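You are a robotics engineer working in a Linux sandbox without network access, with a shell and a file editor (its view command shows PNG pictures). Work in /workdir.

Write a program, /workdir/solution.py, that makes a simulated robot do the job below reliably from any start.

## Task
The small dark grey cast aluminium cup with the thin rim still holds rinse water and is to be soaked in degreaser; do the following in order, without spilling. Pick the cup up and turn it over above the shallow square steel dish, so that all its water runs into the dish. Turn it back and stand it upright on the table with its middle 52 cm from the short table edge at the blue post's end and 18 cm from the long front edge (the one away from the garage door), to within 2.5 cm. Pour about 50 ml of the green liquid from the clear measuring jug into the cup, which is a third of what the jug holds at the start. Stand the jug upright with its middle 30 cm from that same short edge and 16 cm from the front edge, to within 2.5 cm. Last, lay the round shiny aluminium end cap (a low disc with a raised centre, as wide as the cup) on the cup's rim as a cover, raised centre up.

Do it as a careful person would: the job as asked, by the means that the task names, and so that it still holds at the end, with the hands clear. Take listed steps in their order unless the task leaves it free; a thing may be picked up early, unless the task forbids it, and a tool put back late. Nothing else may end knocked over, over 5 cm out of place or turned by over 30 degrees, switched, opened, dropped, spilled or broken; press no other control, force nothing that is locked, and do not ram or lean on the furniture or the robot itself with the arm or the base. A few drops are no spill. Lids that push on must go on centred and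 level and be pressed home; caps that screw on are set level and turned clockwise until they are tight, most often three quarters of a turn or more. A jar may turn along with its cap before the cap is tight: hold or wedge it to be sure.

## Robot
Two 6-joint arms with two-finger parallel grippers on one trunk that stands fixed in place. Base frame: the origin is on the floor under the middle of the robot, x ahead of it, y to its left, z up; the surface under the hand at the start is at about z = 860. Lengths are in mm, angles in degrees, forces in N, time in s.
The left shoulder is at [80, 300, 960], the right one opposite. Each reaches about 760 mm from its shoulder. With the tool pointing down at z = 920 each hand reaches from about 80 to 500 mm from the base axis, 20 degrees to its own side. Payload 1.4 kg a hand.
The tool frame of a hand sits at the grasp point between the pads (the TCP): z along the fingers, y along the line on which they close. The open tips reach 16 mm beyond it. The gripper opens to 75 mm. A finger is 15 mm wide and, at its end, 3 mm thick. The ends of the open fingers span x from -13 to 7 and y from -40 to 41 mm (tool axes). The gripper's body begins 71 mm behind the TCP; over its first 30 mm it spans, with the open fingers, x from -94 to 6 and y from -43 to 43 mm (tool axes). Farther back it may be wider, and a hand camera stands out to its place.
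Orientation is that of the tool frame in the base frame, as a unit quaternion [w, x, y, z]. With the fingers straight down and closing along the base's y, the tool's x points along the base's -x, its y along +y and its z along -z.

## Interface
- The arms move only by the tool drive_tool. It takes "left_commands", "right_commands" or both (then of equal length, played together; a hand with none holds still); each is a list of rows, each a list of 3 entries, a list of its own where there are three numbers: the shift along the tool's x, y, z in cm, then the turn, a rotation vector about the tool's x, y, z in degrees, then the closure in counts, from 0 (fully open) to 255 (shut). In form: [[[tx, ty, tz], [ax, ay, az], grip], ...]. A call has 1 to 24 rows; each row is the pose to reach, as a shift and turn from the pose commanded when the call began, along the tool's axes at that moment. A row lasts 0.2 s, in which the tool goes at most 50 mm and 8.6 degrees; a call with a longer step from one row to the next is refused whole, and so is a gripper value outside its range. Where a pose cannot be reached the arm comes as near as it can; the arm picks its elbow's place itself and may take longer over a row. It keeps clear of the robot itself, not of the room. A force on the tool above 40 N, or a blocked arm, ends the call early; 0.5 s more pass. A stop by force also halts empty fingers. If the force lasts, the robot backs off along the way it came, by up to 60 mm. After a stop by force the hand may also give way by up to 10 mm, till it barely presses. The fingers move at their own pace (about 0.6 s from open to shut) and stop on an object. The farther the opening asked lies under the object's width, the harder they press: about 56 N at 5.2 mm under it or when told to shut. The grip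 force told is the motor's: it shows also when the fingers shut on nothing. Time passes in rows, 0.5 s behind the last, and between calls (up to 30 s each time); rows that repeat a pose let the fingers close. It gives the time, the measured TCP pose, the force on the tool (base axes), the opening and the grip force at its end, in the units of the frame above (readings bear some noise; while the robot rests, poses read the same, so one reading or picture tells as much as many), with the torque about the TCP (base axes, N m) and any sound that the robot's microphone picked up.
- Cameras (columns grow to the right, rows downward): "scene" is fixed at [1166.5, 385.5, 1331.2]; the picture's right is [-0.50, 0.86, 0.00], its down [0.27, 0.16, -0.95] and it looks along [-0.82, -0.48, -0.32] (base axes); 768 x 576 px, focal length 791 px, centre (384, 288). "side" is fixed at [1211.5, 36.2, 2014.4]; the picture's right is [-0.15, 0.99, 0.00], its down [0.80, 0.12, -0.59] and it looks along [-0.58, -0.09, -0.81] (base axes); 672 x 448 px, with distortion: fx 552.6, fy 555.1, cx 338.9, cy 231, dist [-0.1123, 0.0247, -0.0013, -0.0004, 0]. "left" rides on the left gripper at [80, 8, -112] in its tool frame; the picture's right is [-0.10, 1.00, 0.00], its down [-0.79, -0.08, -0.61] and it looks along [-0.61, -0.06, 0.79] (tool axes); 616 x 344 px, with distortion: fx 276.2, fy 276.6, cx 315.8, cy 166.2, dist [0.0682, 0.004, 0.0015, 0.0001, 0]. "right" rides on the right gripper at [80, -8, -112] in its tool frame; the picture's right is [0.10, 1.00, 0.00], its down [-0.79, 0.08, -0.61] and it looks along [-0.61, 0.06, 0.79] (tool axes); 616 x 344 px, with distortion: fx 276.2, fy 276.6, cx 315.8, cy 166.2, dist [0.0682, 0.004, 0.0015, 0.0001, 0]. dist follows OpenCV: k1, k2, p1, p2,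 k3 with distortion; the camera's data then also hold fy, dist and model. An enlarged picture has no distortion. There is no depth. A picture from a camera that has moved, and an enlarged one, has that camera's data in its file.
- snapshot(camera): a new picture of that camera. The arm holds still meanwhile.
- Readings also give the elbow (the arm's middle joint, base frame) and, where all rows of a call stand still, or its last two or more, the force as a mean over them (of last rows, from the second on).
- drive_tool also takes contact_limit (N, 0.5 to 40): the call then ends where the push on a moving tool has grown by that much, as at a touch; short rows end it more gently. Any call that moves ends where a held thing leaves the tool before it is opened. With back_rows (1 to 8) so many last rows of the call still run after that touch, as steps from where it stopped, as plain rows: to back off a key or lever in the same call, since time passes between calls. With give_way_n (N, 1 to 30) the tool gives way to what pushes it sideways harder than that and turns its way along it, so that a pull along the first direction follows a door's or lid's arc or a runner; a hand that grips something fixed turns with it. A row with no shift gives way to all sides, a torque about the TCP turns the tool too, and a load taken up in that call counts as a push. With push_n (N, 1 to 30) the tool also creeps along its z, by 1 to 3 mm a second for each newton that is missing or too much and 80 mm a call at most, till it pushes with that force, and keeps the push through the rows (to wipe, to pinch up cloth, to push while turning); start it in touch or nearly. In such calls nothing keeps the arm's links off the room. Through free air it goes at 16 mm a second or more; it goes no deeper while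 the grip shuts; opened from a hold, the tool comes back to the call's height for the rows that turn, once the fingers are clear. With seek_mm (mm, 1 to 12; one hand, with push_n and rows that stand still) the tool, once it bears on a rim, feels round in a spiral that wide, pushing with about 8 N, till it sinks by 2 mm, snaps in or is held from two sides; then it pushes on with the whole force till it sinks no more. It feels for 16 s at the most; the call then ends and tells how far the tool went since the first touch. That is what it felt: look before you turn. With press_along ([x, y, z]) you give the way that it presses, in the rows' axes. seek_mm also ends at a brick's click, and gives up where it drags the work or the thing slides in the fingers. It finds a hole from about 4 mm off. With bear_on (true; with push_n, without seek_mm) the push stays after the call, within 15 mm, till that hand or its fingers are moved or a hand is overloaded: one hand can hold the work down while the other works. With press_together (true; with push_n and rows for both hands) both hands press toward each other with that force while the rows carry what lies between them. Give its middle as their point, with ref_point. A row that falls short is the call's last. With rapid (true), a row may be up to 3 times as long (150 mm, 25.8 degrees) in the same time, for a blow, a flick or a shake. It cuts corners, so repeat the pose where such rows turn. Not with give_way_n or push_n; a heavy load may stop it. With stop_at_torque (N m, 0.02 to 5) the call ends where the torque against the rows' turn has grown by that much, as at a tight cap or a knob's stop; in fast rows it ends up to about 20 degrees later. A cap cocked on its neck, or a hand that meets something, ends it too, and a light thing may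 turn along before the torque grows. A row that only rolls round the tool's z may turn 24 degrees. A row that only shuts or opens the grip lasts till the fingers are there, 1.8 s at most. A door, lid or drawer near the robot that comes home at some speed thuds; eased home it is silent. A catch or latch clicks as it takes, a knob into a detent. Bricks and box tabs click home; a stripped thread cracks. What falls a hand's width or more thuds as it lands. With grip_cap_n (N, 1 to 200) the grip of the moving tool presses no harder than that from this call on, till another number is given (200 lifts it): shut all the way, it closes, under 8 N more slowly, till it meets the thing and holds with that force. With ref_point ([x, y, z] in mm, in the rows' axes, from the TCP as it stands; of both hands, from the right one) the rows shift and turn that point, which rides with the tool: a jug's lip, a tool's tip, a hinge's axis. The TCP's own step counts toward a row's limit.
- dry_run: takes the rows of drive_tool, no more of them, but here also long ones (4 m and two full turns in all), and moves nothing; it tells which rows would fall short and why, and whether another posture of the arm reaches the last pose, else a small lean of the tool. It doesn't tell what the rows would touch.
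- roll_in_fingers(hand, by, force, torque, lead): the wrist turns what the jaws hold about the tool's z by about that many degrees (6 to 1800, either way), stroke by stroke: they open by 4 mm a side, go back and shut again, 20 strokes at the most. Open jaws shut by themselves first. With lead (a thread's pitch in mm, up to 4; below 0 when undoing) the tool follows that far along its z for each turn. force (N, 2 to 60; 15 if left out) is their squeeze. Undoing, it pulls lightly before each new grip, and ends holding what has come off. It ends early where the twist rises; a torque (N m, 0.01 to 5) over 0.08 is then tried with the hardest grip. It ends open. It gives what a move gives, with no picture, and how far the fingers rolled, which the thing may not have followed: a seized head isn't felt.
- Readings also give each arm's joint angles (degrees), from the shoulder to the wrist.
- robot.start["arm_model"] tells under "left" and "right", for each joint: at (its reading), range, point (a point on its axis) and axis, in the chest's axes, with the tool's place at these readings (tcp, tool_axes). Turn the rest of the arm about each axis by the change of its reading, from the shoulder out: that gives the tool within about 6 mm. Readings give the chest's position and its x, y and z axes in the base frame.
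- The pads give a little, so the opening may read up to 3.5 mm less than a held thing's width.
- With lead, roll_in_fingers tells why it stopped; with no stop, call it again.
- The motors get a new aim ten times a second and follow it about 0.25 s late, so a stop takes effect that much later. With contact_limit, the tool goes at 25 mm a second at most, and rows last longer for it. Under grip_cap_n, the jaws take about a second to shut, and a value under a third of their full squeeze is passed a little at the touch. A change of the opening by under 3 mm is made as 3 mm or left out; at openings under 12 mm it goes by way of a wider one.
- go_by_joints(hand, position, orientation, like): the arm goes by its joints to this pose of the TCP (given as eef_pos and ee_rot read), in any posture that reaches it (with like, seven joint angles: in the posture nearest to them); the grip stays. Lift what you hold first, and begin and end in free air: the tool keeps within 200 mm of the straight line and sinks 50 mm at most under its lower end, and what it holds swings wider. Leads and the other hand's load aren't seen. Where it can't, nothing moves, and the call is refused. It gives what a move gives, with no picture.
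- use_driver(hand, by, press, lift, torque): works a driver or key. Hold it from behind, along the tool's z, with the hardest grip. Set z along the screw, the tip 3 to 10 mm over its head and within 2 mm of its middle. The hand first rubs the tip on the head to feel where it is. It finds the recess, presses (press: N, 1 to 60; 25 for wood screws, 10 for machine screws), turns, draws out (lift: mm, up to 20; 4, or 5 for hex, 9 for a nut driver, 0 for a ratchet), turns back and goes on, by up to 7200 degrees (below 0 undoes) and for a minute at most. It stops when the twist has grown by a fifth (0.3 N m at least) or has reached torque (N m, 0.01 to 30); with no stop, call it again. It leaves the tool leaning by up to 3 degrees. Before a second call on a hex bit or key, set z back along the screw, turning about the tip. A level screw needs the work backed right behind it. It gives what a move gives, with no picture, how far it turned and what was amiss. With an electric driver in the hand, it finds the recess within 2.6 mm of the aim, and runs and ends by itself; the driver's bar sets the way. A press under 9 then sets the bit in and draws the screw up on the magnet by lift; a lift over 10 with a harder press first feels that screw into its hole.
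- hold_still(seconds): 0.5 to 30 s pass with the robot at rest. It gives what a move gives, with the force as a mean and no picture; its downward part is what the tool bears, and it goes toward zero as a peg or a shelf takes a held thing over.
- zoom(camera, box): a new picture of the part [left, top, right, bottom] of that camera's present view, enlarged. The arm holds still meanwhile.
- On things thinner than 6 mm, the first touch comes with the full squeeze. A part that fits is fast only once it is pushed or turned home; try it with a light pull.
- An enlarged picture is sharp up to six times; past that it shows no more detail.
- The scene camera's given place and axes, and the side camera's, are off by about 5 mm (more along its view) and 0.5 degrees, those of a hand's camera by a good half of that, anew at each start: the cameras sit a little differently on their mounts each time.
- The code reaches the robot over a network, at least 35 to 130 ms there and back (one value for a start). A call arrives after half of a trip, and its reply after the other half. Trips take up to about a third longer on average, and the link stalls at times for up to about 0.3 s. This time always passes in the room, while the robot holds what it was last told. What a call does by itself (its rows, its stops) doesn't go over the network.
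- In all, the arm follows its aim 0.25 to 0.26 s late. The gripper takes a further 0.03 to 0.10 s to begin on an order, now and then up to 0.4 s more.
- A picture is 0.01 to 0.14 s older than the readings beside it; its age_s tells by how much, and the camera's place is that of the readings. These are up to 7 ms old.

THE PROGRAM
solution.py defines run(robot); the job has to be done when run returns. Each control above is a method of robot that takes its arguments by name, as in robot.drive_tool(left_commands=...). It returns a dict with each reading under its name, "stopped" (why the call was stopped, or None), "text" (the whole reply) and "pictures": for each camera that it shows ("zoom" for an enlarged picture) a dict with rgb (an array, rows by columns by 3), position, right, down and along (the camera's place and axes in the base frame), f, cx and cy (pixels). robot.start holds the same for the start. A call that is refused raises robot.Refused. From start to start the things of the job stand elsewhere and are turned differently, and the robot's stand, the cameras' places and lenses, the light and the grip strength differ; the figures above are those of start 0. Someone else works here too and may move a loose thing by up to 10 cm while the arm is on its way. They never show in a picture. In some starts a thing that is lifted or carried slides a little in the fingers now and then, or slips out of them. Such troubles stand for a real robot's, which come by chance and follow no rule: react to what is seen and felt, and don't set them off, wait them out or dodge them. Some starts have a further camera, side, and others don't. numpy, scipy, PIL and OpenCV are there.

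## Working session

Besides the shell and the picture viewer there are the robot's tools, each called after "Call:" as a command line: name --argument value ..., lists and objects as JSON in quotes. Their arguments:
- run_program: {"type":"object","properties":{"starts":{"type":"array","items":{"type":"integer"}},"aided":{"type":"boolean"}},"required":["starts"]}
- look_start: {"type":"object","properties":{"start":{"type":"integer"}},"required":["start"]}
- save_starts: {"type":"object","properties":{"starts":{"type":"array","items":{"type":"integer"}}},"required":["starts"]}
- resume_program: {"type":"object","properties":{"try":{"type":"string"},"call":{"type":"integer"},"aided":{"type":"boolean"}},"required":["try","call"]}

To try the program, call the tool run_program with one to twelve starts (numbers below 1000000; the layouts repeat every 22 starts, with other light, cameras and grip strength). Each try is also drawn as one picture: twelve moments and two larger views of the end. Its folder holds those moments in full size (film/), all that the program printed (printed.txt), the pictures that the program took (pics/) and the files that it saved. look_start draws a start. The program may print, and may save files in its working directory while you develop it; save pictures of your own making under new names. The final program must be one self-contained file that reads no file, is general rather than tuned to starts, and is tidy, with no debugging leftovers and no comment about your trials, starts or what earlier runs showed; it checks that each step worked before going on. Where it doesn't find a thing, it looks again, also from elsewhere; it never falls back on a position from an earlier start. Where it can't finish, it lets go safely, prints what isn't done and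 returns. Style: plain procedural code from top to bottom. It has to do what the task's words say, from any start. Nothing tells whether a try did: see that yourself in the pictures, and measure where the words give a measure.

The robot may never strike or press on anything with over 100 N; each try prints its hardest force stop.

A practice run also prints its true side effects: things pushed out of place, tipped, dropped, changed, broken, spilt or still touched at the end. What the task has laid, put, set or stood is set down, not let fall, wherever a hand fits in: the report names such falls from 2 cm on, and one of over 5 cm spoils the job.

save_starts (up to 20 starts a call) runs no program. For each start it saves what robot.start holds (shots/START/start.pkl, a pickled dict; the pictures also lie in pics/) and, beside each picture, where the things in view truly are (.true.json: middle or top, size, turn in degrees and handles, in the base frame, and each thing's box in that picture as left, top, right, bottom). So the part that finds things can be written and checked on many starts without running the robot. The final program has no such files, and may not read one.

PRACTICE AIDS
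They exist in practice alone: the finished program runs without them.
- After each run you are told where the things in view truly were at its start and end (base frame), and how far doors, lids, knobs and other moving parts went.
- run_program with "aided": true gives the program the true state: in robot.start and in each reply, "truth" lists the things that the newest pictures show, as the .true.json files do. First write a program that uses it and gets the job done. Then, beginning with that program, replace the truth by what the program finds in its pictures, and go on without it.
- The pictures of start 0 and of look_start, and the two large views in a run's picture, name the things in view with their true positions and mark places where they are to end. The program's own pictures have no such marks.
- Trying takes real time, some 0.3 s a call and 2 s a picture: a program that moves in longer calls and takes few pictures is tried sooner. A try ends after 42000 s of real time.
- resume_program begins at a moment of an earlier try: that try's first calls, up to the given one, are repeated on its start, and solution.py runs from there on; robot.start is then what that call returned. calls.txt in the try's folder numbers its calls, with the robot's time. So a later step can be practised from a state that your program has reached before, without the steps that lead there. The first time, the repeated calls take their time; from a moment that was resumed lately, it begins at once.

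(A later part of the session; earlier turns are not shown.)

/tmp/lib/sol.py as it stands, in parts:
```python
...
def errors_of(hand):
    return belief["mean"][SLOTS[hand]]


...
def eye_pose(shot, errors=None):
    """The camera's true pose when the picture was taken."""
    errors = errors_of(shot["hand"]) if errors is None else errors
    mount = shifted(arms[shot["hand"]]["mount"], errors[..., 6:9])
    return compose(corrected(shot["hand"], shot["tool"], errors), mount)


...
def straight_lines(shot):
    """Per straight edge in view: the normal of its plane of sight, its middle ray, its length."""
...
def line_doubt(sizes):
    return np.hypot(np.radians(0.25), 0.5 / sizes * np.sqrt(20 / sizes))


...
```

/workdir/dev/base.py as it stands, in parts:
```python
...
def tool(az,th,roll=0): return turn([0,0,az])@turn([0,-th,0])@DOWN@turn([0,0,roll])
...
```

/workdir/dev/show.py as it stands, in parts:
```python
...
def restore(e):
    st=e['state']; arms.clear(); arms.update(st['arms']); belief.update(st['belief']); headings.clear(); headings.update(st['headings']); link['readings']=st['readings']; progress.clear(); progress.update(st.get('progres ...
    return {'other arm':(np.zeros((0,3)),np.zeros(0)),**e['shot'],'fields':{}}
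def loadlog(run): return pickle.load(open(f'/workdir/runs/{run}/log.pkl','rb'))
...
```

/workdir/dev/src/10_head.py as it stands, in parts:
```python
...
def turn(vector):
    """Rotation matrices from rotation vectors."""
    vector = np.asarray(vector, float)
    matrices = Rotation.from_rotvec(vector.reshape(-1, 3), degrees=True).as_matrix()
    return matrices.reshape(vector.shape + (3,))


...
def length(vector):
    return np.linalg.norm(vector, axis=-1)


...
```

```bash
cd /workdir/dev; cat src/40_find.py src/50_hold.py
```

```text
# ---------------------------------------------------------------- finding things

def greenness(shot):
    if "green" not in shot["fields"]:
        image = np.log(cv2.GaussianBlur(shot["rgb"].astype(np.float32), (0, 0), 1) + 12)
        tint = image[..., 1:2] - image[..., ::2]
        red, blue = np.moveaxis(tint - np.median(tint, axis=(0, 1)), -1, 0)
        shot["fields"]["green"] = np.clip(np.minimum(0.7 * red + 0.3 * blue, blue + 0.15), 0, 0.3)
    return shot["fields"]["green"]


def find_corner(shots):
    """Find the table's front edge together with the short edge at which it ends on the left."""
    def edge_support(start, end, shifts):
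        outline = stroke(start, end, int(length(end - start) / 4))
        total, seen = np.sum([support(shot, outline, compose(inverse(eye_pose(shot)), (shifts, np.eye(3))), 0.8)
                              for shot in shots], axis=0)
        return total / (seen + 0.3)

    fronts = np.arange(200.0, 700)[:, None] * X + TABLE * Z
    marks, best = edge_support(-400 * Y, 400 * Y, fronts), (1.0, None)
    for _ in range(4):
        front = fronts[marks.argmax()]
        corners = front + np.arange(200.0, 900)[:, None] * Y
        ends = (marks.max() + edge_support(5 * X, 250 * X, corners)
                + edge_support(-80 * Y, 0 * Y, corners) - edge_support(0 * Y, 80 * Y, corners))
        if ends.max() > best[0]:
            best = ends.max(), corners[ends.argmax()]
        marks[length(fronts - front) < 15] = -1
    if best[1] is not None:
        forget("corner", best[1])
    return best[1] is not None


def learn_edge(shot, across, along):
    """Take in where one of the two table edges shows in a picture."""
    eye = eye_pose(shot)
    points = foot_of("corner") + np.arange(0.0, 1000, 4)[:, None] * along
    points = points[(sample(open_view(shot), project(shot, points)) > 0.5) & (length(points - eye[0]) < 550)]
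    if len(points) < 25:
        return
    shifts = np.arange(-25, 25, 0.5)[:, None] * across
    marks = support(shot, np.c_[points, 0 * points + along], compose(inverse(eye), (shifts, np.eye(3))), 0.8)[0]
    if marks.max() < 0.35:
        return
    normal = unit(np.cross(points.mean(0) - eye[0], along))
    row = normal @ sensitivity(shot, points.mean(0))[0]
    row[SLOTS["corner"]] = -normal[:2]
    learn(row[None], [-normal @ shifts[marks.argmax()]], 4.0 ** 2 * np.eye(1))


def likeness(shot, name, feet, heading):
    """How much a picture looks as if the thing stood at each of many places; how much is in view."""
    eye = eye_pose(shot)
    if name == "jug":
        circles = np.vstack([radius * level(np.arange(0.0, 360, 20)) for radius in (20, 42, 75)])
        places = project(shot, feet[:, None] + circles + 12 * Z)
        seen = sample(open_view(shot), places).reshape(-1, 3, 18)
        green = (seen * sample(greenness(shot), places).reshape(-1, 3, 18)).sum(2) / (seen.sum(2) + 1e-6)
        share = seen.mean(2).min(1)
        return share * np.minimum(4 * (green[:, :2].mean(1) - green[:, 2]), 1), share
    facing = np.full(len(feet), heading) if name == "dish" else azimuth_of(eye[0] - feet)
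    outline = OUTLINES[name](np.array([1.2, 0, 1]) * (eye[0][2] - TABLE))
    return support(shot, outline, compose(inverse(eye), (feet, about(Z, facing))), 1.2)


def candidates(shots, name):
    """The likeliest poses of a thing on the front part of the table, best first."""
    step, slip = (7.0, 3) if name in ("dish", "jug") else (3.5, 5)
    grid = np.meshgrid(np.arange(20, 340, step), np.arange(-1050, -20, step), [0])
    feet, found, poses = foot_of("corner") + np.stack(grid, -1).reshape(-1, 3), [], []
    in_view = [(sample(open_view(shot), project(shot, feet)[:, None])[:, 0] > 0.5)
               & (length(feet - eye_pose(shot)[0]) < 750) for shot in shots]
    for heading in np.arange(0.0, 90, 7.5) if name == "dish" else [90.0]:
        sums = np.zeros((2, len(feet)))
        for shot, near in zip(shots, in_view):
            marks = np.zeros((2, len(feet)))
            if near.any():
                marks[:, near] = likeness(shot, name, feet[near], heading)
            marks = marks.reshape(2, *grid[0].shape[:2])
            sums += (0.8 * maximum_filter(marks, (1, slip, slip)) + 0.2 * marks).reshape(2, -1)
        found.append(np.c_[sums[0] / (sums[1] + 0.5), feet, np.full(len(feet), heading)])
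    found = np.vstack(found)
    for other in set(headings) - {name}:
        found = found[length(found[:, 1:4] - foot_of(other)) > 50]
    for _ in range(4):
        best = found[found[:, 0].argmax()]
        poses.append((best[1:4], about(Z, best[4])))
        found = found[length(found[:, 1:4] - best[1:4]) > 40]
    return poses


def watch(hand, point, facing=None, elevation=45, distance=340, floor=180, keep_off=None):
    """Bring a hand to where its camera sees a point, as nearly as possible from the wished side."""
    facing = bearing(hand, point) if facing is None else facing
    choices = (range(-40, 41, 10), (-18, -11, -5, 0, 5), (0, 50, 100, 170, 250), range(-80, 81, 20), (-28, 0, 28))
    changes = np.stack(np.meshgrid(*choices), -1).reshape(-1, 5)
    azimuth, elevation, distance, spin, aside = (changes + [facing, elevation, distance, 0.0, 0]).T
    line = tool_axes(azimuth, 90 - elevation)
    axes = line @ about(Z, spin) @ about(X, aside) @ about(Y, 19)
    tools = point - distance[:, None] * line[..., 2] - axes @ arms[hand]["mount"][0], axes
    room = np.min([joints_for(hand, tools)[1], hand_gap(hand, tools, opening(hand)) - 20,
                   tools[0][:, 2] - TABLE - floor, foot_of("corner")[0] + 240 - tools[0][:, 0]], axis=0)
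    if keep_off:
        room = np.minimum(room, gap_to_balls(*arm_balls(hand, tools, opening(hand)), keep_off) - 25)
    cost = np.abs(changes) @ [0.2, 0, 0.04, 0.03, 0.15] + 0.06 * changes[:, 1] ** 2
    best = (8 * np.minimum(room, 6) - cost).argmax()
    if room[best] < 0:
        raise Trouble(f"the {hand} camera has no clear view")
    travel(hand, (tools[0][best], axes[best]))


def jug_heading(shot, foot):
    """The heading at which the jug's handle and spout lie best on edges."""
    eye = eye_pose(shot)
    poses = [(foot, axes) for axes in about(Z, np.arange(0.0, 360, 2))]
    marks = [support(shot, jug_outline(compose(inverse(pose), eye)[0]), compose(inverse(eye), pose), 1.5)[0]
             for pose in poses]
    return poses[int(np.argmax(marks))][1]


def sight(hand, name, expected=None, doubt=5.0):
    """Look closely at a thing that should be standing at about that pose, and learn its place."""
    pose = expected or pose_of(name)
    close = enlarge(look(hand), hull_points(name, pose), 8 + 2 * doubt)
    close["screens"] = [hull_points(arm["load"][0], held_pose(side)) for side, arm in arms.items()
                        if arm["load"] and arm["load"][0] != "jug"]
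    if name == "jug" and expected:
        foot = fit(close, jug_outline, pose, [doubt, doubt, 2, 0, 0, 0], 1000)[0][0]
        pose, doubt = (foot, jug_heading(close, foot)), 3
    spin = 4 if name in ("dish", "jug") else 0
    pose, quality, seen = fit(close, OUTLINES[name], pose, [doubt, doubt, 3, 0, 0, spin], 1000)
    if quality < GOOD_FIT[name] or seen < 0.3:
        return False
    learn_place(name, close, pose)
    return True


def tour(hand, views):
    shots = []
    for view in views:
        travel(hand, polar_pose(hand, *view))
        shots.append(shoot(hand))
    return shots


def search(hand, name, shots=()):
    """Look closely at the likeliest places for a thing, and from other views if it is not there."""
    progress.pop(name + " raised", None)
    for views in (VIEWS[hand], MORE_VIEWS):
        shots = shots or tour(hand, views)
        for pose in candidates(shots, name):
            watch(hand, pose[0])
            if sight(hand, name, pose, 8):
                return
        shots = ()
    raise Trouble(f"the {name} cannot be found")


def confirm(hand, name):
    """Check from above that a thing stands at its known place, and search for it if not."""
    if name in headings:
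        watch(hand, foot_of(name))
        if sight(hand, name) or sight(hand, name, pose_of(name), 15):
            return
    search(hand, name)


def survey():
    """Learn the arms' errors, the table's edges and the places of all things."""
    shots = {}
    for hand in HANDS:
        rise(hand)
    for hand in HANDS:
        shots[hand] = tour(hand, VIEWS[hand])
        square_up_roughly(shots[hand])
        learn_mount(shots[hand])
        for shot in shots[hand]:
            square_up(shot)
    shots = shots["left"] + shots["right"]
    if not find_corner(shots):
        shots += tour("left", MORE_VIEWS)
        if not find_corner(shots):
            raise Trouble("the table's corner cannot be found")
    for shot in shots:
        learn_edge(shot, X, -Y)
        learn_edge(shot, Y, X)
    for name, hand in WATCHER.items():
        search(hand, name, shots)
        if hand == "left":
            park(hand)


# ---------------------------------------------------------------- picking up and setting down

def held_pose(hand):
    return compose(true_pose(hand), arms[hand]["load"][1])


def holding(hand, pose):
    """The tool's pose that brings the held thing to a pose."""
    return compose(pose, inverse(arms[hand]["load"][1]))


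def in_fingers(hand):
    least, most = HELD[arms[hand]["load"][0]]
    return least < opening(hand) < most


def check_seat(hand):
    """Measure how the held thing sits in the fingers, and tell whether it is still held well.

    The jug is seen by the other hand's camera.
    """
    arm = arms[hand]
    name = arm["load"][0]
    if not in_fingers(hand):
        raise Trouble(f"the {name} is not between the fingers")
    shot, outline, doubt = look(OTHER[hand] if name == "jug" else hand), OUTLINES[name], np.array(SEAT_DOUBT[name])
    firm, pivot = compose(true_pose(hand), arm["firm seat"]), inverse(arm["firm seat"])[0]
    slid = fit(shot, outline, shifted(held_pose(hand), -8 * Z), 3 * doubt + [0, 0, 8, 0, 0, 0], 2000, pivot=pivot)[0]
    close = enlarge(shot, np.vstack([hull_points(name, firm), hull_points(name, slid)]), 12)
    firm, slid = (fit(close, outline, pose, doubt, 2000, pivot=pivot) for pose in (firm, slid))
    has_slid = slid[1] > firm[1] + 0.07
    pose, quality, seen = slid if has_slid else firm
    if quality < GOOD_FIT[name] or seen < 0.3:
        return False
    arm["load"] = name, compose(inverse(true_pose(hand)), pose)
    if has_slid:
        arm["firm seat"] = arm["load"][1]
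    return abs(inverse(arm["load"][1])[0][2] - arm["grip height"]) < MOST_SLIDE[name]


def grasp_on(name, pitch):
    """The tool's pose in the thing's own frame when it grips it."""
    axes = tool_axes(-90 if name == "jug" else 0, pitch)
    if name == "cap":
        return np.array([2.0, 0, -2]) - apply(axes, [7, 0, 16]), axes
    return np.broadcast_to([-95.0, -4, 72] if name == "jug" else [3.0, 0, 36], axes.shape[:-1]), axes


def ease(hand, pose, width, skip=(), backs=(0, 40, 80, 120)):
    """How much room the hand has on its straight way to a pose, in the joints and on the table."""
    rooms = []
    for back in backs:
        near = pitched(hand, shifted(pose, 8 * Z - back * pose[1][..., 2]), MOST_LEAN)
        room = np.minimum(2 * joints_for(hand, near)[1], hand_gap(hand, near, width, skip))
        rooms.append(room - np.abs(tilt_of(near[1]) - tilt_of(pose[1])))
    return np.min(rooms, axis=0)


def plan_grasp(hand, name, destination):
    """The best pitch and heading for gripping a thing that has to go to that destination."""
    pitches = np.array(PITCHES[name], float)[:, None]
    sides = np.arange(-45.0, 46, 5)
    grasp = grasp_on(name, pitches + 0 * sides)
    facing = bearing(hand, foot_of(name)) + sides if name != "jug" else headings[name] + 0 * sides
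    room = ease(hand, compose((foot_of(name), about(Z, facing)), grasp), WIDE[name], (name,))
    facing_there = bearing(hand, destination) + sides + (90 if name == "jug" else 0)
    there = compose((destination, about(Z, facing_there)), grasp)
    room = np.minimum(room, ease(hand, there, WIDE[name], (name, "cup"), (0, 40)).max(1)[:, None])
    merit = np.minimum(room, 14) - 0.05 * np.abs(sides) - 0.1 * np.abs(pitches - pitches[0])
    row, column = np.unravel_index(merit.argmax(), merit.shape)
    if room[row, column] < -3:
        raise Trouble(f"there is no room to grip the {name}")
    return pitches[row, 0], facing[column]


def watch_jug(foot):
    watch("right", foot + 80 * Z, 95, 35, 400, keep_off=room_taken("left", true_pose("left")))


def pick_up(hand, name, destination):
    pitch, facing = plan_grasp(hand, name, destination)
    grasp = grasp_on(name, pitch)
    set_grip(hand, WIDE[name])
    for back in (120, 55, 0):
        upright = about(Z, headings[name] if name == "jug" else facing)
        tool = compose((foot_of(name), upright), grasp)
        pose = shifted(tool, 5 * Z * (name == "cap") - back * tool[1][:, 2])
        if back == 120:
            travel(hand, pose)
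        else:
            go_straight(hand, pose, 0.5)
        settle(hand)
        if (back or name != "jug") and not sight(hand, name):
            raise Trouble(f"the {name} is not where it was")
    if name == "cap":
        go_straight(hand, compose((foot_of(name), upright), grasp), 0.1)
    set_grip(hand, 0)
    seat = compose(inverse(true_pose(hand)), (foot_of(name), upright))
    arms[hand].update({"load": (name, seat), "firm seat": seat, "grip height": grasp[0][2]})
    if not in_fingers(hand):
        raise Trouble(f"the fingers have missed the {name}")
    if name == "jug":
        watch_jug(foot_of(name))
    elif check_seat(hand):
        arms[hand]["firm seat"] = arms[hand]["load"][1]
    go_straight(hand, shifted(aimed_pose(hand), 22 * Z), 0.2)
    loosen(hand, LOAD_DOUBT[name] * np.array([0, 0.3, 0.3, 1, 1, 1, 0, 0, 0, 0, 0, 0]))
    settle(hand)
    if not check_seat(hand):
        lower(hand, (foot_of(name), upright))
        raise Trouble(f"the {name} has not come up well with the fingers")


def plan_landing(hand, foot, skip=()):
    """The axes with which the held thing is best set down there."""
    name = arms[hand]["load"][0]
    sides = np.arange(-45.0, 46, 5)
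    facing = sides + (headings[name] if name == "jug" else bearing(hand, foot))
    room = ease(hand, holding(hand, (foot, about(Z, facing))), WIDE[name], skip, (0, 40, 80))
    return about(Z, facing[(np.minimum(room, 14) - 0.05 * np.abs(sides)).argmax()])


def free_spot(name, wished, most):
    """The place nearest to a wished one, and at most so far off, where a thing has room to stand."""
    offsets = np.vstack([reach * level(np.arange(0.0, 360, 30)) for reach in np.linspace(0, most, 7)])
    room = gap_to_things((wished + offsets)[:, None], SOLIDS[name][0][2], (name,))
    room = np.minimum(room, wished[0] + offsets[:, 0] - foot_of("corner")[0] - 70)
    best = (np.minimum(room, 30) - 10 * length(offsets) / most).argmax()
    if room[best] < 3:
        raise Trouble(f"there is no room to stand the {name}")
    return wished + offsets[best]


def let_go(hand):
    name, pose = arms[hand]["load"][0], held_pose(hand)
    arms[hand].update(load=None, way=None)
    if name == "cap":
        progress["cap raised"] = HEIGHT["cup"] * (length((pose[0] - foot_of("cup"))[:2]) < 30)
    set_grip(hand, min(opening(hand) + 5, 75))
    set_grip(hand, WIDE[name])
    forget(name, pose[0])
    headings[name] = azimuth_of(pose[1][:, 0])
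    back_off(hand)


def back_off(hand):
    tool = aimed_pose(hand)
    go_straight(hand, shifted(tool, 4 * Z - 60 * tool[1][:, 2]), 0.4)


def lower(hand, pose):
    go_straight(hand, holding(hand, shifted(pose, -3 * Z)), 0.08)
    relax(hand)
    let_go(hand)


def set_down(hand, foot):
    name = arms[hand]["load"][0]
    upright = plan_landing(hand, foot)
    travel(hand, holding(hand, (foot + 25 * Z, upright)), CARRY_PACE)
    if name == "jug":
        watch_jug(foot)
    for height in (25, 10):
        go_straight(hand, holding(hand, (foot + height * Z, upright)), 0.2)
        settle(hand)
        check_seat(hand)
    lower(hand, (foot, upright))
```

```bash
cd /workdir/dev; cat src/60_pour.py src/70_job.py; cat hooks.py x7.py
```

```text
# ---------------------------------------------------------------- pouring
# A way of tipping is a dict: the rim point, the direction, and the rim point's place at each tilt.

def tipped(lip, place, direction, tilt):
    """The pose of a vessel tipped towards a direction, with a point of its rim held at a place."""
    axes = turn(level(direction + 90) * np.asarray(tilt)[..., None]) @ about(Z, direction - azimuth_of(lip))
    return place - apply(axes, lip), axes


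def lowest_way(hand, lip, direction, tilts, spots, heights):
    """The way on which the lip stays lowest over the spots, for as many tilts as the arm has room."""
    name = arms[hand]["load"][0]
    vessel = tipped(lip, spots[:, None] + heights[:, None] * Z, direction, tilts[:, None] + 0 * heights)
    tool, points = holding(hand, vessel), hull_points(name, vessel)
    spare = joints_for(hand, tool)[1]
    margin = np.interp(tilts, [30, 55], [14, 5])[:, None]
    floor = TABLE + np.interp(tilts, [45, 60], [24, 13])[:, None]
    free = ((spare > 4) & (hand_gap(hand, tool, opening(hand)) > margin + 2)
            & (gap_to_things(points, 0) > margin) & (points[..., 2].min(-1) > floor))
    count = int(np.cumprod(free.any(1)).sum())
    lowest = free.argmax(1)[:count]
    return {"lip": lip, "direction": direction, "tilts": tilts[:count],
            "places": spots[:count] + heights[lowest, None] * Z, "spare": spare[np.arange(count), lowest]}


def plan_emptying(hand):
    """The way on which the cup turns farthest, low over the dish."""
    def merit(way):
        return 4 * len(way["tilts"]) - 0.4 * way["places"][8:21, 2].mean()

    tilts = np.arange(0.0, 141, 5)
    ways = [lowest_way(hand, 30 * level(side) + HEIGHT["cup"] * Z, bearing(hand, foot_of("dish")) + swing,
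                       tilts, foot_of("dish") + 0 * tilts[:, None], np.arange(26.0, 170, 4))
            for side in (-30.0, -40, -50, -60) for swing in (-65, -75, -85, -95, -105)]
    ways = [way for way in ways if 110 in way["tilts"]]
    if not ways:
        raise Trouble("the cup cannot be turned over above the dish")
    return max(ways, key=merit)


def plan_pouring(hand, directions):
    """The way on which the jug starts beside the cup and its spout comes low over it."""
    def merit(way):
        heights = way["places"][:, 2]
        return min(way["spare"].min(), 20) - heights[-4:].mean() - 0.3 * heights.mean() - 0.15 * way["direction"]

    tilts = np.arange(0.0, 86, 5)
    short = np.interp(tilts, [0, 45], [42, 12])[:, None]
    ways = [lowest_way(hand, SPOUT, direction, tilts, foot_of("cup") - short * level(direction),
                       np.arange(62.0, 240, 2)) for direction in directions]
    ways = [way for way in ways if 80 in way["tilts"]]
    if not ways:
        raise Trouble("the jug cannot be brought over the cup")
    return max(ways, key=merit)


def tipping(hand, way, tilts):
    """The tool's poses at some tilts on a way of tipping."""
    places = np.stack([np.interp(tilts, way["tilts"], values) for values in way["places"].T], -1)
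    return holding(hand, tipped(way["lip"], places, way["direction"], tilts))


def tip(hand, way, tilt, pace):
    """Tip the held vessel along its way, in stages, making up for the joints' lag after each."""
    arms[hand]["way"] = way
    now = tilt_of(compose(aimed_pose(hand), arms[hand]["load"][1])[1])
    stages = np.linspace(now, tilt, 2 + int(abs(tilt - now) / 12))
    fade = np.linspace(1, 0, 7)[:, None]
    for first, last in zip(stages, stages[1:]):
        if not in_fingers(hand):
            raise Trouble(f"the {arms[hand]['load'][0]} has left the fingers")
        take_up_slack(hand, 0.6)
        start, (positions, axes) = aimed_pose(hand), tipping(hand, way, np.linspace(first, last, 7))
        swing = turn_vector(start[1] @ axes[0].T)
        follow(hand, (positions + fade * (start[0] - positions[0]), turn(fade * swing) @ axes), pace)


def tip_briskly(hand, way, tilt):
    """Tip the jug from the brink to a tilt and back in one go, so that its stream does not cling."""
    eased = (1 - np.cos(np.pi * np.arange(1, 9) / 8)) / 2
    tilts = np.r_[BRINK + (tilt - BRINK) * eased, np.full(6, tilt), tilt + (BRINK - 5 - tilt) * eased]
    take_up_slack(hand, 0.6)
    play(hand, joints_for(hand, tipping(hand, way, tilts))[0] + arms[hand]["slack"])


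def right_again(hand):
    """Turn a tipped vessel upright."""
    tip(hand, arms[hand]["way"], 0, 0.4)
    arms[hand]["way"] = None
    settle(hand)


def liquid_level(shot, foot):
    """The height above the cup's foot at which the green ends on its far wall, or None."""
    heights = np.arange(9.0, 52, 0.5)
    sides = level(azimuth_of(foot - eye_pose(shot)[0]) + np.arange(-40.0, 41))
    image = np.log(cv2.GaussianBlur(shot["rgb"].astype(np.float32), (0, 0), 1) + 8)
    wall = sample(image, project(shot, foot + CUP_BORE * sides + heights[:, None, None] * Z))
    steps = np.convolve(np.median(wall @ [-1, 0.5, 0.5], axis=1), np.repeat([-1, 0, 1], [5, 1, 5]) / 5, "valid")
    peaks = (steps == maximum_filter(steps, 9)) & (steps > max(0.025, 0.5 * steps.max()))
    return heights[5:-5][peaks][-1] if peaks.any() else None


def measure_liquid(hand):
    """The ml of green liquid in the cup, or None if they cannot be seen."""
    close = enlarge(look(hand), hull_points("cup", pose_of("cup")), 10)
    pose, quality, _ = fit(close, cup_outline, pose_of("cup"), [2, 2, 2, 0, 0, 0])
    height = liquid_level(close, pose[0]) if quality > GOOD_FIT["cup"] else None
    return None if height is None else np.pi * CUP_BORE ** 2 * (height - CUP_FLOOR) / 1000


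# ---------------------------------------------------------------- the job

def goal_of(name):
    from_front, from_side = GOALS[name]
    return foot_of("corner") + [from_front, GOAL_TRIM[name] - from_side, 0]


def at_goal(name):
    return length(foot_of(name) - goal_of(name)) < 15


def review(next_up=None):
    """Check where all things stand, as someone may have moved them."""
    for name in sorted(WATCHER, key=lambda name: name == next_up):
        confirm(WATCHER[name], name)
        if WATCHER[name] == "left":
            park("left")


def empty_cup():
    pick_up("right", "cup", goal_of("cup"))
    travel("right", tipping("right", plan_emptying("right"), 0.0), CARRY_PACE)
    settle("right")
    watch("left", foot_of("dish"))
    if not (sight("left", "dish") and check_seat("right")):
        raise Trouble("the cup is not seen above the dish")
    way = plan_emptying("right")
    tip("right", way, 30, 0.3)
    settle("right")
    tip("right", way, 100, 0.1)
    tip("right", way, way["tilts"][-1], 0.3)
    link["robot"].hold_still(seconds=3)
    right_again("right")
    park("left")


def stand(name):
    """Stand a thing at its goal, unless it is there already."""
    hand = CARRIER[name]
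    if arms[hand]["load"] is None:
        if at_goal(name):
            return
        park(OTHER[hand])
        pick_up(hand, name, goal_of(name))
    set_down(hand, free_spot(name, goal_of(name), 9))
    park(OTHER[hand])
    confirm(hand, name)
    park(hand)
    if not at_goal(name):
        raise Trouble(f"the {name} does not stand at its goal")


def pour_once(way):
    """Tip the jug over the cup for what is still missing, and measure what the cup then holds."""
    if not sight("right", "cup"):
        raise Trouble("the cup is not where it was")
    for tilt in (0, 35, 50, BRINK - 3, BRINK - 3):
        tip("left", way, tilt, 0.3 if tilt < 40 else 0.15)
        settle("left")
        if not check_seat("left"):
            raise Trouble("the jug is not seen beside the cup")
        way = plan_pouring("left", [way["direction"]])
    tip("left", way, BRINK, 0.1)
    before, onset = progress.get("poured", 0), progress.get("onset", ONSET)
    tilt = min(onset + (before + (DOSE_ML - 2 - before) / SHARE) / ML_PER_DEGREE, way["tilts"][-1])
    progress["poured"] = DOSE_ML - 2
    tip_briskly("left", way, tilt)
    right_again("left")
    after = measure_liquid("right")
    if after is None:
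        watch("right", foot_of("cup") + 30 * Z, elevation=55, distance=280, floor=100)
        after = measure_liquid("right")
    if after is not None:
        onset_seen = tilt - (before + (after - before) / SHARE) / ML_PER_DEGREE
        progress.update(poured=after, onset=min(onset_seen, onset + 4))


def dose():
    if progress.get("poured", 0) > ENOUGH_ML:
        return
    review("jug")
    stand("cup")
    park("right")
    pick_up("left", "jug", goal_of("jug"))
    way = plan_pouring("left", bearing("left", foot_of("cup")) + np.arange(40.0, 121, 10))
    travel("left", tipping("left", way, 0.0), CARRY_PACE)
    settle("left")
    for _ in range(3):
        swept = room_taken("left", tipping("left", way, np.linspace(0, 80, 8)))
        watch("right", foot_of("cup") + HEIGHT["cup"] * Z, way["direction"] + 70, 48, 300, 100, swept)
        pour_once(way)
        if progress["poured"] > ENOUGH_ML:
            return
    raise Trouble("too little liquid has run into the cup")


def covered():
    return length(foot_of("cap") - foot_of("cup") - HEIGHT["cup"] * Z) < 6


def cover_cup():
    if covered():
        return
    review("cap")
    stand("cup")
    stand("jug")
    pick_up("right", "cap", foot_of("cup") + HEIGHT["cup"] * Z)
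    upright = plan_landing("right", foot_of("cup") + HEIGHT["cup"] * Z, ("cup",))

    def above_rim(height):
        return holding("right", (foot_of("cup") + (HEIGHT["cup"] + height) * Z, upright))

    travel("right", above_rim(30), CARRY_PACE)
    for height in (30, 10):
        go_straight("right", above_rim(height), 0.2)
        settle("right")
        if not (check_seat("right") and sight("right", "cup")):
            raise Trouble("the cap is not seen above the cup")
    go_straight("right", above_rim(6), 0.1)
    settle("right")
    go_straight("right", above_rim(-3), 0.08)
    let_go("right")
    confirm("right", "cap")
    park("right")
    if not covered():
        raise Trouble("the cap does not lie on the cup's rim")


def free_hand(hand):
    """Bring a hand up from the table, with what it still holds upright."""
    arm = arms[hand]
    if arm["load"] and not in_fingers(hand):
        let_go(hand)
    elif arm["way"]:
        right_again(hand)
    elif not arm["load"] and aimed_pose(hand)[0][2] < TABLE + 100:
        with suppress(Trouble):
            back_off(hand)
    if not arm["load"]:
        rise(hand)


def recover():
    """Get back to empty hands and known places."""
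    for hand in HANDS:
        free_hand(hand)
    for hand in HANDS:
        if arms[hand]["load"]:
            held = arms[hand]["load"][0]
            for name in set(WATCHER) - {held}:
                with suppress(Trouble):
                    confirm(OTHER[hand], name)
            park(OTHER[hand])
            set_down(hand, free_spot(held, foot_of(held) * [1, 1, 0] + TABLE * Z, 90))
    for hand in HANDS:
        park(hand)
    if len(headings) == len(WATCHER):
        review()


def attempt(step):
    """Try a step a few times, and tell whether it has worked."""
    for count in range(4):
        try:
            if count:
                recover()
            step()
            return True
        except (Trouble, link["robot"].Refused) as trouble:
            print(f"Trouble: {trouble}.")
    return False


def give_up():
    """Lower what is held onto the table, let go and bring the hands clear."""
    for hand in HANDS:
        with suppress(Trouble, link["robot"].Refused):
            free_hand(hand)
        with suppress(Trouble, link["robot"].Refused):
            if arms[hand]["load"]:
                name, (foot, axes) = arms[hand]["load"][0], held_pose(hand)
                spot = free_spot(name, foot * [1, 1, 0] + TABLE * Z, 120)
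                travel(hand, holding(hand, (spot + 20 * Z, axes)), CARRY_PACE)
                go_straight(hand, holding(hand, (spot - 3 * Z, axes)), 0.1)
                let_go(hand)
            park(hand)


def run(robot):
    set_up(robot)
    steps = [("finding the things", survey),
             ("emptying the cup", empty_cup),
             ("standing the cup at its place", lambda: stand("cup")),
             ("pouring the degreaser", dose),
             ("standing the jug at its place", lambda: stand("jug")),
             ("covering the cup", cover_cup)]
    for number, (_, step) in enumerate(steps):
        if not attempt(step):
            give_up()
            print("Not done:", ", ".join(words for words, _ in steps[number:]) + ".")
            return
    print(f"Done. The cup holds about {progress['poured']:.0f} ml.")


# ======== development hooks
import pickle, copy
LOG=[]; TRUTH={}
NAMES=dict(cup='cast filter bowl',dish='square weighing dish',jug='measuring jug',cap='round bearing end cap',tab='table front strip')
class Tap:
    def __init__(s,robot): s.robot=robot; s.start=robot.start; s.Refused=robot.Refused; s.n=0; s.see(robot.start)
    def see(s,r):
        for t in r.get('truth') or []: TRUTH[t['name']]=t
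    def __getattr__(s,k):
        def call(**kw):
            r=getattr(s.robot,k)(**kw); s.n+=1; s.see(r)
            if r.get('heard'): say('heard',r['heard'])
            if r.get('stopped'): say('stopped',r['stopped'])
            return r
        return call
OUT=open('dev.txt','w')
def say(*a):
    f=lambda v: str(np.round(v,1).tolist()) if isinstance(v,np.ndarray) else f'{v:.2f}' if isinstance(v,(float,np.floating)) else str(v)
    print(f"[{link['robot'].n} {link['readings'].get('time_s')}]",*map(f,a),file=OUT,flush=True)
def tpose(n):
    t=TRUTH[NAMES[n]]; p=np.array(t['centre'],float); p[2]-=HEIGHT[n]/2; yaw=t['yaw']+(180 if n=='jug' else 0)
    if n=='jug': p+=15*level(float(yaw))
    return p,about(Z,yaw)
def snap_state(): return copy.deepcopy(dict(arms=arms,belief=belief,headings=headings,progress=progress,truth=TRUTH,readings={k:v for k,v in link['readings'].items() if k not in('pictures','text','truth','arm_model')}))
_shoot=shoot
def shoot(hand,box=None):
    k=_shoot(hand,box); import sys
    LOG.append(dict(shot={a:b for a,b in k.items() if a!='fields'},box=box,state=snap_state(),call=link['robot'].n,tag='/'.join(sys._getframe(i).f_code.co_name for i in (3,2,1))))
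    k['index']=len(LOG)-1
    return k
_fit=fit
def fit(shot,shape,pose,doubt,*a,**kw):
    r=_fit(shot,shape,pose,doubt,*a,**kw)
    if 'index' in shot: LOG[shot['index']].setdefault('fits',[]).append((shape.__name__,compose(inverse(eye_pose(shot)),r[0]),r[1],r[2]))
    say(' fit',shot.get('index'),shape.__name__[:-8],'at',r[0][0],'moved',r[0][0]-pose[0],turn_vector(r[0][1]@pose[1].T),'q',r[1],'seen',r[2])
    return r
def extra(cam,centre,radius,tag):
    pics=link['robot'].start['pictures']
    if cam not in pics: return
    c=pics[cam]; P,R=camera_pose(c); v=(centre-P)@R; uv=pixels(c,v); s=radius*c['f']/v[2]; size=c['rgb'].shape[1::-1]
    lo,hi=np.clip(uv-s,0,size),np.clip(uv+s,0,size)
    if (hi-lo).min()<12: return
    p=link['robot'].zoom(camera=cam,box=[int(x) for x in (*lo,*hi)])['pictures']['zoom']
    LOG.append(dict(shot=p,box=1,state=snap_state(),call=link['robot'].n,tag=tag+cam))
def status(hand,tag=''):
    r=link['readings']; a=aimed_pose(hand); t=true_pose(hand)
    say(tag,hand,'tcp',t[0],'err',t[0]-a[0],turn_vector(t[1]@a[1].T),'slack',arms[hand]['slack'],'F',r[hand+'_contact_force'],'T',r[hand+'_ft_torque'],'open',opening(hand),r[hand+'_finger_force'])
    if arms[hand]['load']:
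        n,seat=arms[hand]['load']; p=compose(t,seat); say('     ',n,'est',p[0],'tilt',tilt_of(p[1]),'truth',{k:v for k,v in TRUTH.get(NAMES[n],{}).items() if k not in('name','size')},'est centre',p[0]+p[1]@[-15*(n=='jug'),0,HEIGHT[n]/2])
def dump(): pickle.dump(dict(log=LOG,start=link['robot'].start,truth=TRUTH),open('log.pkl','wb'))
def revive(robot,run,index):
    D=pickle.load(open(f'/workdir/runs/{run}/log.pkl','rb')); st=D['log'][index]['state']
    t=Tap(robot); t.start=D['start']; t.n=D['log'][index]['call']; link.update(robot=t,readings=st['readings'])
    arms.update(st['arms']); belief.update(st['belief']); headings.update(st['headings']); progress.update(st['progress']); TRUTH.update(st['truth'])
def tr(n):
    t=TRUTH[NAMES[n]]; say('   true',n,*[t.get(k) for k in('centre','yaw','tilt','handles')])
def tsurvey(hands=HANDS):
    for h in HANDS: rise(h)
    for n in SOLIDS:
        if NAMES[n] not in TRUTH: link['robot'].snapshot(camera='right')
        p,R=tpose(n); forget(n,p); headings[n]=azimuth_of(R[:,0])
    t=TRUTH[NAMES['tab']]['top']; forget('corner',np.array([t[0]-135,t[1]+790]))
    for h in hands:
        shots=[]
        for v in [(0,320,250,30),(32,350,250,30),(0,220,200,14)]:
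            travel(h,polar_pose(h,*v)); shots.append(shoot(h))
        square_up_roughly(shots); learn_mount(shots)
        for k in shots: square_up(k)
        say(h,errors_of(h))
def inhand(h,n,tag):
    link['robot'].snapshot(camera=h)
    t=TRUTH[NAMES[n]]; p,R=true_pose(h); est=compose((p,R),arms[h]['load'][1]) if arms[h]['load'] else None
    say(tag,'open',opening(h),'tilt',t.get('tilt'),'est',tilt_of(est[1]) if est else '', 'centre in tool',R.T@(np.array(t['centre'])-p),'handle',R.T@(np.array(t['handles'][0])-p) if 'handles' in t else '','z',t['centre'][2],'yaw',t['yaw'])

def report():
    if NAMES['tab'] in TRUTH: say('corner',foot_of('corner')[:2]-(np.array(TRUTH[NAMES['tab']]['top'][:2])+[-135,790]),*[f"{n} {(foot_of(n)-tpose(n)[0])[:2].round(1)}" for n in headings])
def st(h,tag):
    r=link['readings']; a=aimed_pose(h); t=true_pose(h); o=[]
    if arms[h]['load']:
        n,seat=arms[h]['load']; p=compose(t,seat); o=[n,'at',p[0],'tilt',tilt_of(p[1])]
        if NAMES[n] in TRUTH: T=TRUTH[NAMES[n]]; o+=['true',T.get('tilt'),'cerr',p[0]+p[1]@[-15*(n=='jug'),0,HEIGHT[n]/2]-T['centre']]
    say(tag,h,'err',t[0]-a[0],'F',np.array(r[h+'_contact_force']),'open',opening(h),*o)
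def wrap(name,after=None,before=None):
    f=globals()[name]
    def g(*a,**k):
        if before: before(*a)
        try: r=f(*a,**k)
        except Trouble as e: say('TROUBLE in',name,e); raise
        if after: after(r,*a)
        return r
    g.__name__=name; globals()[name]=g
wrap('tip',lambda r,h,w,t,p: st(h,f'tip {t}'))
wrap('tip_briskly',lambda r,h,w,t: (st(h,f'brisk {t:.2f}'),extra('scene',foot_of('cup')+40*Z,110,'poured')),lambda h,w,t: st(h,'brink'))
wrap('measure_liquid',lambda r,h: say('MEASURED',r))
wrap('pick_up',lambda r,h,n,d: st(h,'picked'),lambda h,n,d: say('PICK',n))
wrap('let_go',None,lambda h: st(h,'let go'))
wrap('search',None,lambda h,n,*a: say('SEARCH',n))
wrap('recover',None,lambda: say('RECOVER'))
for n in ('survey','empty_cup','stand','dose','cover_cup'): wrap(n,lambda r,*a,n=n: (say('DONE',n,*a),report()))
_run=run
def run(robot):
    try:
        _run(Tap(robot))
        if len(headings)==4: extra('scene',foot_of('jug')+30*Z,80,'jug'); extra('scene',foot_of('cup')+30*Z,80,'cup'); extra('side',foot_of('cup')+30*Z,350,'end')
    finally: dump()
```

```bash
cd /workdir/dev; cat t_sv.py; echo ------; cat /tmp/q.py; echo -----; cat t_all.py; echo ----; cat sm.py; ls /workdir/runs | tail -50
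```

```text
"""offline survey replay on logged runs"""
from show import *
for run in sys.argv[1:]:
    D=loadlog(run); L=D['log']; T=D['truth']
    T=L[8]['state']['truth'] if len(L[8]['state']['truth'])>4 else T
    shots=[restore(L[i]) for i in range(8)]; set_up(Fake(D['start']))
    for h,ks in (('left',shots[:4]),('right',shots[4:])):
        square_up_roughly(ks); learn_mount(ks); [square_up(k) for k in ks]
    ok=find_corner(shots); o=f"{run} c0 {(foot_of('corner')[:2]-tcorner(T)).round()}"
    for k in shots: learn_edge(k,X,-Y); learn_edge(k,Y,X)
    o+=f" c1 {(foot_of('corner')[:2]-tcorner(T)).round()}"
    for n in WATCHER:
        tp=tpose(T,n); c=candidates(shots,n); r=[i for i,p in enumerate(c) if length(p[0]-tp[0])<30]
        o+=f" | {n} #{r[0]} {(c[r[0]][0]-tp[0])[:2].round()}" if r else f' | {n} MISS'
        if r: forget(n,c[r[0]][0]); headings[n]=0
    print(o)
------
import sys; sys.path.insert(0,'/workdir/dev')
from show import *
run=sys.argv[1]; D=loadlog(run); L=D['log']
def best_swing(shot,errors=None):
    steps = np.arange(-10, 10.1, 0.5); swings = np.stack(np.meshgrid(steps, steps, steps), -1).reshape(-1, 3)
    normals,_,sizes=straight_lines(shot); R=eye_pose(shot,errors)[1]
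    miss=np.abs(turn(swings)@R@normals.T).min(1); v=np.exp(-0.5*(miss/np.hypot(line_doubt(sizes),0.007))**2)@np.sqrt(sizes)
    return swings[v.argmax()],v.max().round(),v[len(v)//2].round(),len(sizes)
for i,e in enumerate(L[:44]):
    if e['box'] is None and e['shot']['hand']=='right':
        k=restore(L[i]); restore(L[i+1]); print(i,e['tag'][-18:],'raw',*best_swing(k,np.zeros(12)),'| now',*best_swing(k),'err',errors_of('right').round(1))
-----
"""whole job offline with a perfect robot and perfect sight"""
from t_plan import *
import t_plan
class R:
    Refused=KeyError
    def hold_still(s,**k): pass
W={}
def fsend(h,poses,**o):
    j,sp=backward(h,poses); W['spare']=min(W.get('spare',99),sp.min()); put(h,(poses[0][-1],poses[1][-1]))
    if arms[h]['load']: W['lean']=max(W.get('lean',0),0 if arms[h]['way'] else tilt_of(compose(poses,arms[h]['load'][1])[1]).max())
def fgrip(h,w):
    link['readings'][h+'_opening']=w or (62 if h=='right' else 10)
    if w==0: W['o']+=f" grip(sp{backward(h,read_pose(h))[1]:.0f} p{180-tilt_of(read_pose(h)[1]):.0f} gap{hand_gap(h,true_pose(h),75,tuple(SOLIDS)):.0f})"
def flet(h):
    W['o']+=f" {arms[h]['load'][0]}(lean{tilt_of(held_pose(h)[1]):.0f} sp{backward(h,read_pose(h))[1]:.0f})"; _let(h)
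import importlib; _let=sol.let_go
src=open('/tmp/lib/sol.py').read(); exec(src[src.index('def drive('):src.index('def take_up_slack')],sol.__dict__)
sol.send=fsend; sol.set_grip=fgrip; sol.let_go=flet; sol.sight=lambda *a,**k:True; sol.check_seat=lambda h:True; sol.measure_liquid=lambda h:50
if __name__=='__main__':
  for i in map(int,sys.argv[1:]):
    layout(i); link['robot']=R(); W.clear(); W['o']=f"{i} corner{foot_of('corner')[:2].astype(int)}"; t0=time.time()
    try: empty_cup(); stand('cup'); dose(); stand('jug'); cover_cup()
    except Trouble as e: W['o']+=f' TROUBLE {e}'
    print(W['o'],f"spare{W['spare']:.0f} lean{W['lean']:.0f} t{time.time()-t0:.0f}",flush=True)
----
"""summary of dev logs"""
import sys,glob,re
for d in sorted(sum([glob.glob(f'/workdir/runs/{a}*') for a in sys.argv[1:]],[]),key=lambda s:(s.split('/')[-1][:3],int(s.split('start')[-1]))):
    try: L=open(d+'/dev.txt').read().splitlines()
    except: continue
    print('==',d.split('/')[-1])
    for l in L:
        if re.search('TROUBLE|RECOVER|stopped|heard|MEASURED|brisk',l): print('  ',l[:150])
    print('  ',[l for l in L if 'corner' in l][-1][:150] if any('corner' in l for l in L) else '')
003_start0
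004_start0
004_start1
004_start5
005_start0
005_start11
005_start16
005_start18
005_start2
005_start3
005_start6
005_start8
006_start2
007_start16
007_start21
007_start4
008_start16
008_start21
008_start6
009_start2
010_start2
011_start13
011_start3
012_start0
012_start3
012_start6
013_start0
013_start1
013_start12
013_start16
013_start6
013_start7
014_start7
015_start0
015_start1
015_start12
015_start16
015_start6
015_start7
016_start12
016_start14
016_start16
016_start3
016_start6
016_start9
```

```bash
cd /workdir/dev; cat show.py; cat > /tmp/q2.py <<'EOF'
import sys; sys.path.insert(0,'/workdir/dev')
from show import *
def best_swing(shot,errors=None):
    steps = np.arange(-14, 14.1, 0.7); swings = np.stack(np.meshgrid(steps, steps, steps), -1).reshape(-1, 3)
    normals,_,sizes=straight_lines(shot); R=eye_pose(shot,errors)[1]; tool=shot['tool'][1]
    miss=np.abs(tool@turn(swings)@tool.T@R@normals.T).min(1); v=np.exp(-0.5*(miss/np.hypot(line_doubt(sizes),0.01))**2)@np.sqrt(sizes)
    return swings,v
for run in sys.argv[1:]:
    try: D=loadlog(run)
    except Exception as e: print(run,'x'); continue
    L=D['log']; 
    if len(L)<9 or L[0]['shot']['hand']!='left' or L[4]['shot']['hand']!='right': print(run,'skip'); continue
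    o=run
    shots=[restore(L[i]) for i in range(8)]
    for ks in (shots[:4],shots[4:]):
        r=[best_swing(k,np.zeros(12)) for k in ks]; v=sum(x[1] for x in r); s=r[0][0]; b=s[v.argmax()]
        far=length(s-b)>3
        o+=f" | {b.round(1)} v{v.max():.0f} 2nd{v[far].max():.0f} med{np.median(v):.0f}"
    restore(L[-1]); print(o,'\n      ',errors_of('left').round(1),errors_of('right').round(1))
EOF
python /tmp/q2.py 013_start0 013_start1 013_start12 013_start16 013_start6 013_start7 015_start0 015_start1 015_start12 015_start16 015_start6 015_start7 016_start14 016_start3 016_start9 011_start13 009_start2 008_start21 007_start4
```

```text
"""show.py RUN [ncols width sel...] : list or tile logged pictures with their fits"""
from off import *
def restore(e):
    st=e['state']; arms.clear(); arms.update(st['arms']); belief.update(st['belief']); headings.clear(); headings.update(st['headings']); link['readings']=st['readings']; progress.clear(); progress.update(st.get('progress',{}))
    return {'other arm':(np.zeros((0,3)),np.zeros(0)),**e['shot'],'fields':{}}
def loadlog(run): return pickle.load(open(f'/workdir/runs/{run}/log.pkl','rb'))
if __name__=='__main__':
    L=loadlog(sys.argv[1])['log']
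    if len(sys.argv)==2: print(' '.join(f"{i}:{e['tag']}" for i,e in enumerate(L))); sys.exit()
    ims=[]
    for a in sys.argv[4:]:
        run,_,a=a.rpartition(':'); LL=loadlog(run)['log'] if run else L
        for i,e in enumerate(LL):
            if a==str(i) or (not a[0].isdigit() and a in e['tag']) or ('-' in a and a[0].isdigit() and int(a.split('-')[0])<=i<=int(a.split('-')[1])):
                k=restore(e); im=k['rgb'].copy()
                if 'hand' in k:
                    im=drawn(k,[(getattr(sol,f[0]),compose(eye_pose(k),f[1])) for f in e.get('fits',[]) if hasattr(sol,f[0])])[::-1,::-1].copy()
                cv2.putText(im,f"{i} {e['tag'][-28:]}",(4,18),0,0.6,(255,0,0),2); ims.append(im)
    tile(ims,int(sys.argv[2]),'/tmp/a.png',int(sys.argv[3]))
013_start0 | [ 0.7 -2.1 -0. ] v1215 2nd940 med274 | [ 1.4  1.4 -2.8] v1168 2nd845 med285 
       [ 0.4 -0.3 -0.3 -1.6 -1.   0.5 -1.4 -0.7 -0.1 -8.2  0.3 -1.3] [ 0.5  0.2  0.2  1.2 -1.3 -2.6  2.4  0.2 -4.8  6.6  3.   1.2]
013_start1 | [ 1.4 -4.2  2.1] v1637 2nd1190 med309 | [-0.7 -2.8 -0. ] v1242 2nd925 med271 
       [  0.   -0.6  -0.6  -3.2  -1.6   1.8   0.5  -2.7  -0.6 -16.    2.6  -2.5] [-0.1 -0.4 -0.3 -1.9  0.8  0.2 -3.3  2.2  1.6 -9.  -1.2 -1.5]
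013_start12 | [ 0.7  1.4 -0.7] v1237 2nd894 med245 | [-0.7 -2.1 -1.4] v1541 2nd1126 med298 
       [ 0.3  0.3  0.2  1.2 -0.7 -0.4 -4.2 -2.5  5.3  6.1  0.3  0.3] [ 0.  -0.2 -0.3 -1.2  0.7 -1.7  1.5 -1.3  1.4 -7.2 -1.1 -6.8]
013_start16 | [ 2.1  3.5 -2.8] v945 2nd775 med195 | [1.4 2.1 1.4] v1376 2nd979 med276 
       [ 1.2  0.2  0.2  2.6 -2.6 -1.2 -2.9 -3.3 -2.4 12.8  5.  -3.8] [ 0.4  0.1  0.4  1.8 -0.7  1.5  3.2  2.2  1.   8.8 -2.2  0.1]
013_start6 | [-1.4  1.4  0.7] v1332 2nd977 med274 | [-0.7 -1.4  1.4] v1434 2nd1007 med309 
       [ 0.1  0.2  0.2  1.   1.5  1.1 -2.6 -1.4  2.9  4.5 -5.  -0.4] [-0.4 -0.1  0.  -0.9  1.2  0.3  5.5  1.9 -0.6 -5.9 -1.  -2.2]
013_start7 | [ 0.7  2.1 -0.7] v1255 2nd1032 med288 | [1.4 1.4 1.4] v1272 2nd903 med298 
       [ 0.6  0.2  0.1  2.2 -1.2 -0.2  0.2  0.5  3.5  9.2 -0.1 -4.6] [ 0.3 -0.   0.3  1.8 -1.5  1.  -6.1  0.1  5.2  7.8  2.2 -1.9]
015_start0 | [ 0.7 -2.1 -0. ] v1218 2nd941 med274 | [ 1.4  1.4 -2.8] v1136 2nd850 med264 
       [ 0.3 -0.  -0.6 -1.6 -0.9  0.3 -0.7 -0.8 -0.  -8.3 -0.6 -4.1] [ 0.1 -0.   0.2  1.9 -1.1 -3.1  1.8  0.7 -3.9  6.7  6.  -5. ]
015_start1 | [ 1.4 -4.2  2.1] v1724 2nd1259 med322 | [-0.7 -2.8 -0. ] v1268 2nd950 med265 
       [  0.5  -0.2  -0.2  -3.8  -1.6   2.    0.8  -2.6  -0.7 -17.3  -0.8  -3. ] [-0.3  0.2 -0.2 -1.9  0.9 -0.3 -3.6  2.3  2.5 -9.7 -0.4 -2.2]
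015_start12 | [ 0.7  1.4 -0.7] v1246 2nd897 med252 | [-0.7 -2.1 -1.4] v1601 2nd1121 med309 
       [ 0.6  0.1 -0.1  1.6 -0.5 -0.  -3.3 -2.1  3.1  6.7 -3.1 -3.9] [-0.4 -0.3  0.7 -1.8  1.1 -2.4  0.7 -0.6  2.5 -5.3  3.5 -2.8]
015_start16 | [ 2.1  2.8 -2.8] v983 2nd793 med220 | [1.4 2.1 1.4] v1415 2nd1022 med272 
       [ 0.9  0.2  0.3  2.8 -2.3 -1.5 -3.  -3.5 -1.9 12.2  5.6 -1.5] [ 0.1  0.1  0.5  1.6 -0.5  1.5  3.2  2.3  0.9  9.   0.4  0.2]
015_start6 | [-1.4  1.4  0.7] v1282 2nd969 med283 | [-0.7 -1.4  1.4] v1464 2nd1060 med313 
       [-0.   0.2  0.1  0.8  1.2  0.9 -2.7 -1.5  2.5  4.1 -4.3  0.2] [-0.2  0.1  0.  -1.   1.   0.4  5.6  1.9 -0.4 -6.4 -1.8 -0.8]
015_start7 | [ 1.4  2.8 -0.7] v1314 2nd1006 med303 | [1.4 1.4 1.4] v1241 2nd849 med279 
       [ 0.7  0.2  0.2  2.  -1.3  0.1  0.2  0.5  3.5 10.9  0.4 -3.9] [ 0.3  0.2  0.2  1.6 -1.7  1.4 -5.8  0.   4.3  5.6  2.6 -0.7]
016_start14 | [0.7 1.4 2.8] v1428 2nd1074 med312 | [-0.  -2.1 -3.5] v1291 2nd869 med262 
       [ 0.7  0.2  0.3  1.4 -1.1  3.8 -1.5 -0.8  4.6  8.5 -4.9 -4. ] [-0.5  0.3  0.  -2.4  0.4 -3.9 -2.   0.2 -2.5 -9.8  4.9 -2.8]
016_start3 | [ 1.4 -0.  -2.1] v1141 2nd925 med255 | [-0.   0.7  4.9] v1192 2nd831 med257 
       [ 1.  -0.1  0.3  0.1 -1.9 -1.   0.5  0.2 -3.5  2.7 -1.1 -3.5] [ 0.1  0.3  0.3  0.7 -0.1  4.9 -2.4  0.8  3.   3.   0.7 -4.3]
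016_start9 | [-0.   2.1  2.8] v1294 2nd1000 med301 | [-2.8  9.8 -1.4] v984 2nd720 med210 
       [ 0.1  0.6 -0.1  1.5  0.3  3.1 -0.1  2.8  2.2  7.9 -7.9 -2.1] [  0.1  -0.8   1.7  10.1   1.9  -1.4   0.    0.9   0.2  35.2   5.1 -12.7]
011_start13 | [-1.4  3.5  3.5] v1075 2nd830 med329 | [ 1.4 -1.4 -1.4] v1229 2nd913 med238 
       [-0.7  0.2  0.4  3.   1.7  2.7 -4.6 -4.7  0.2 14.1 -3.7 -3.1] [ 0.1 -0.2 -0.1 -1.1 -1.1 -1.5 -0.9 -0.  -0.3 -7.1  3.8 -4.5]
009_start2 | [ 1.4 -1.4  2.1] v1306 2nd1088 med367 | [ 2.1 -0.7 -1.4] v1374 2nd1018 med287 
       [ 0.1 -0.  -0.1 -0.4 -1.1  2.2  0.4  0.1 -3.3 -3.4  2.6 -2.4] [ 0.5  0.1  0.1 -1.1 -2.  -0.9 -3.   0.9  3.6 -5.5  3.2 -0.6]Traceback (most recent call last):
  File "/tmp/q2.py", line 12, in <module>
    if len(L)<9 or L[0]['shot']['hand']!='left' or L[4]['shot']['hand']!='right': print(run,'skip'); continue
                   ~~~~^^^^^^^^
KeyError: 'shot'
```

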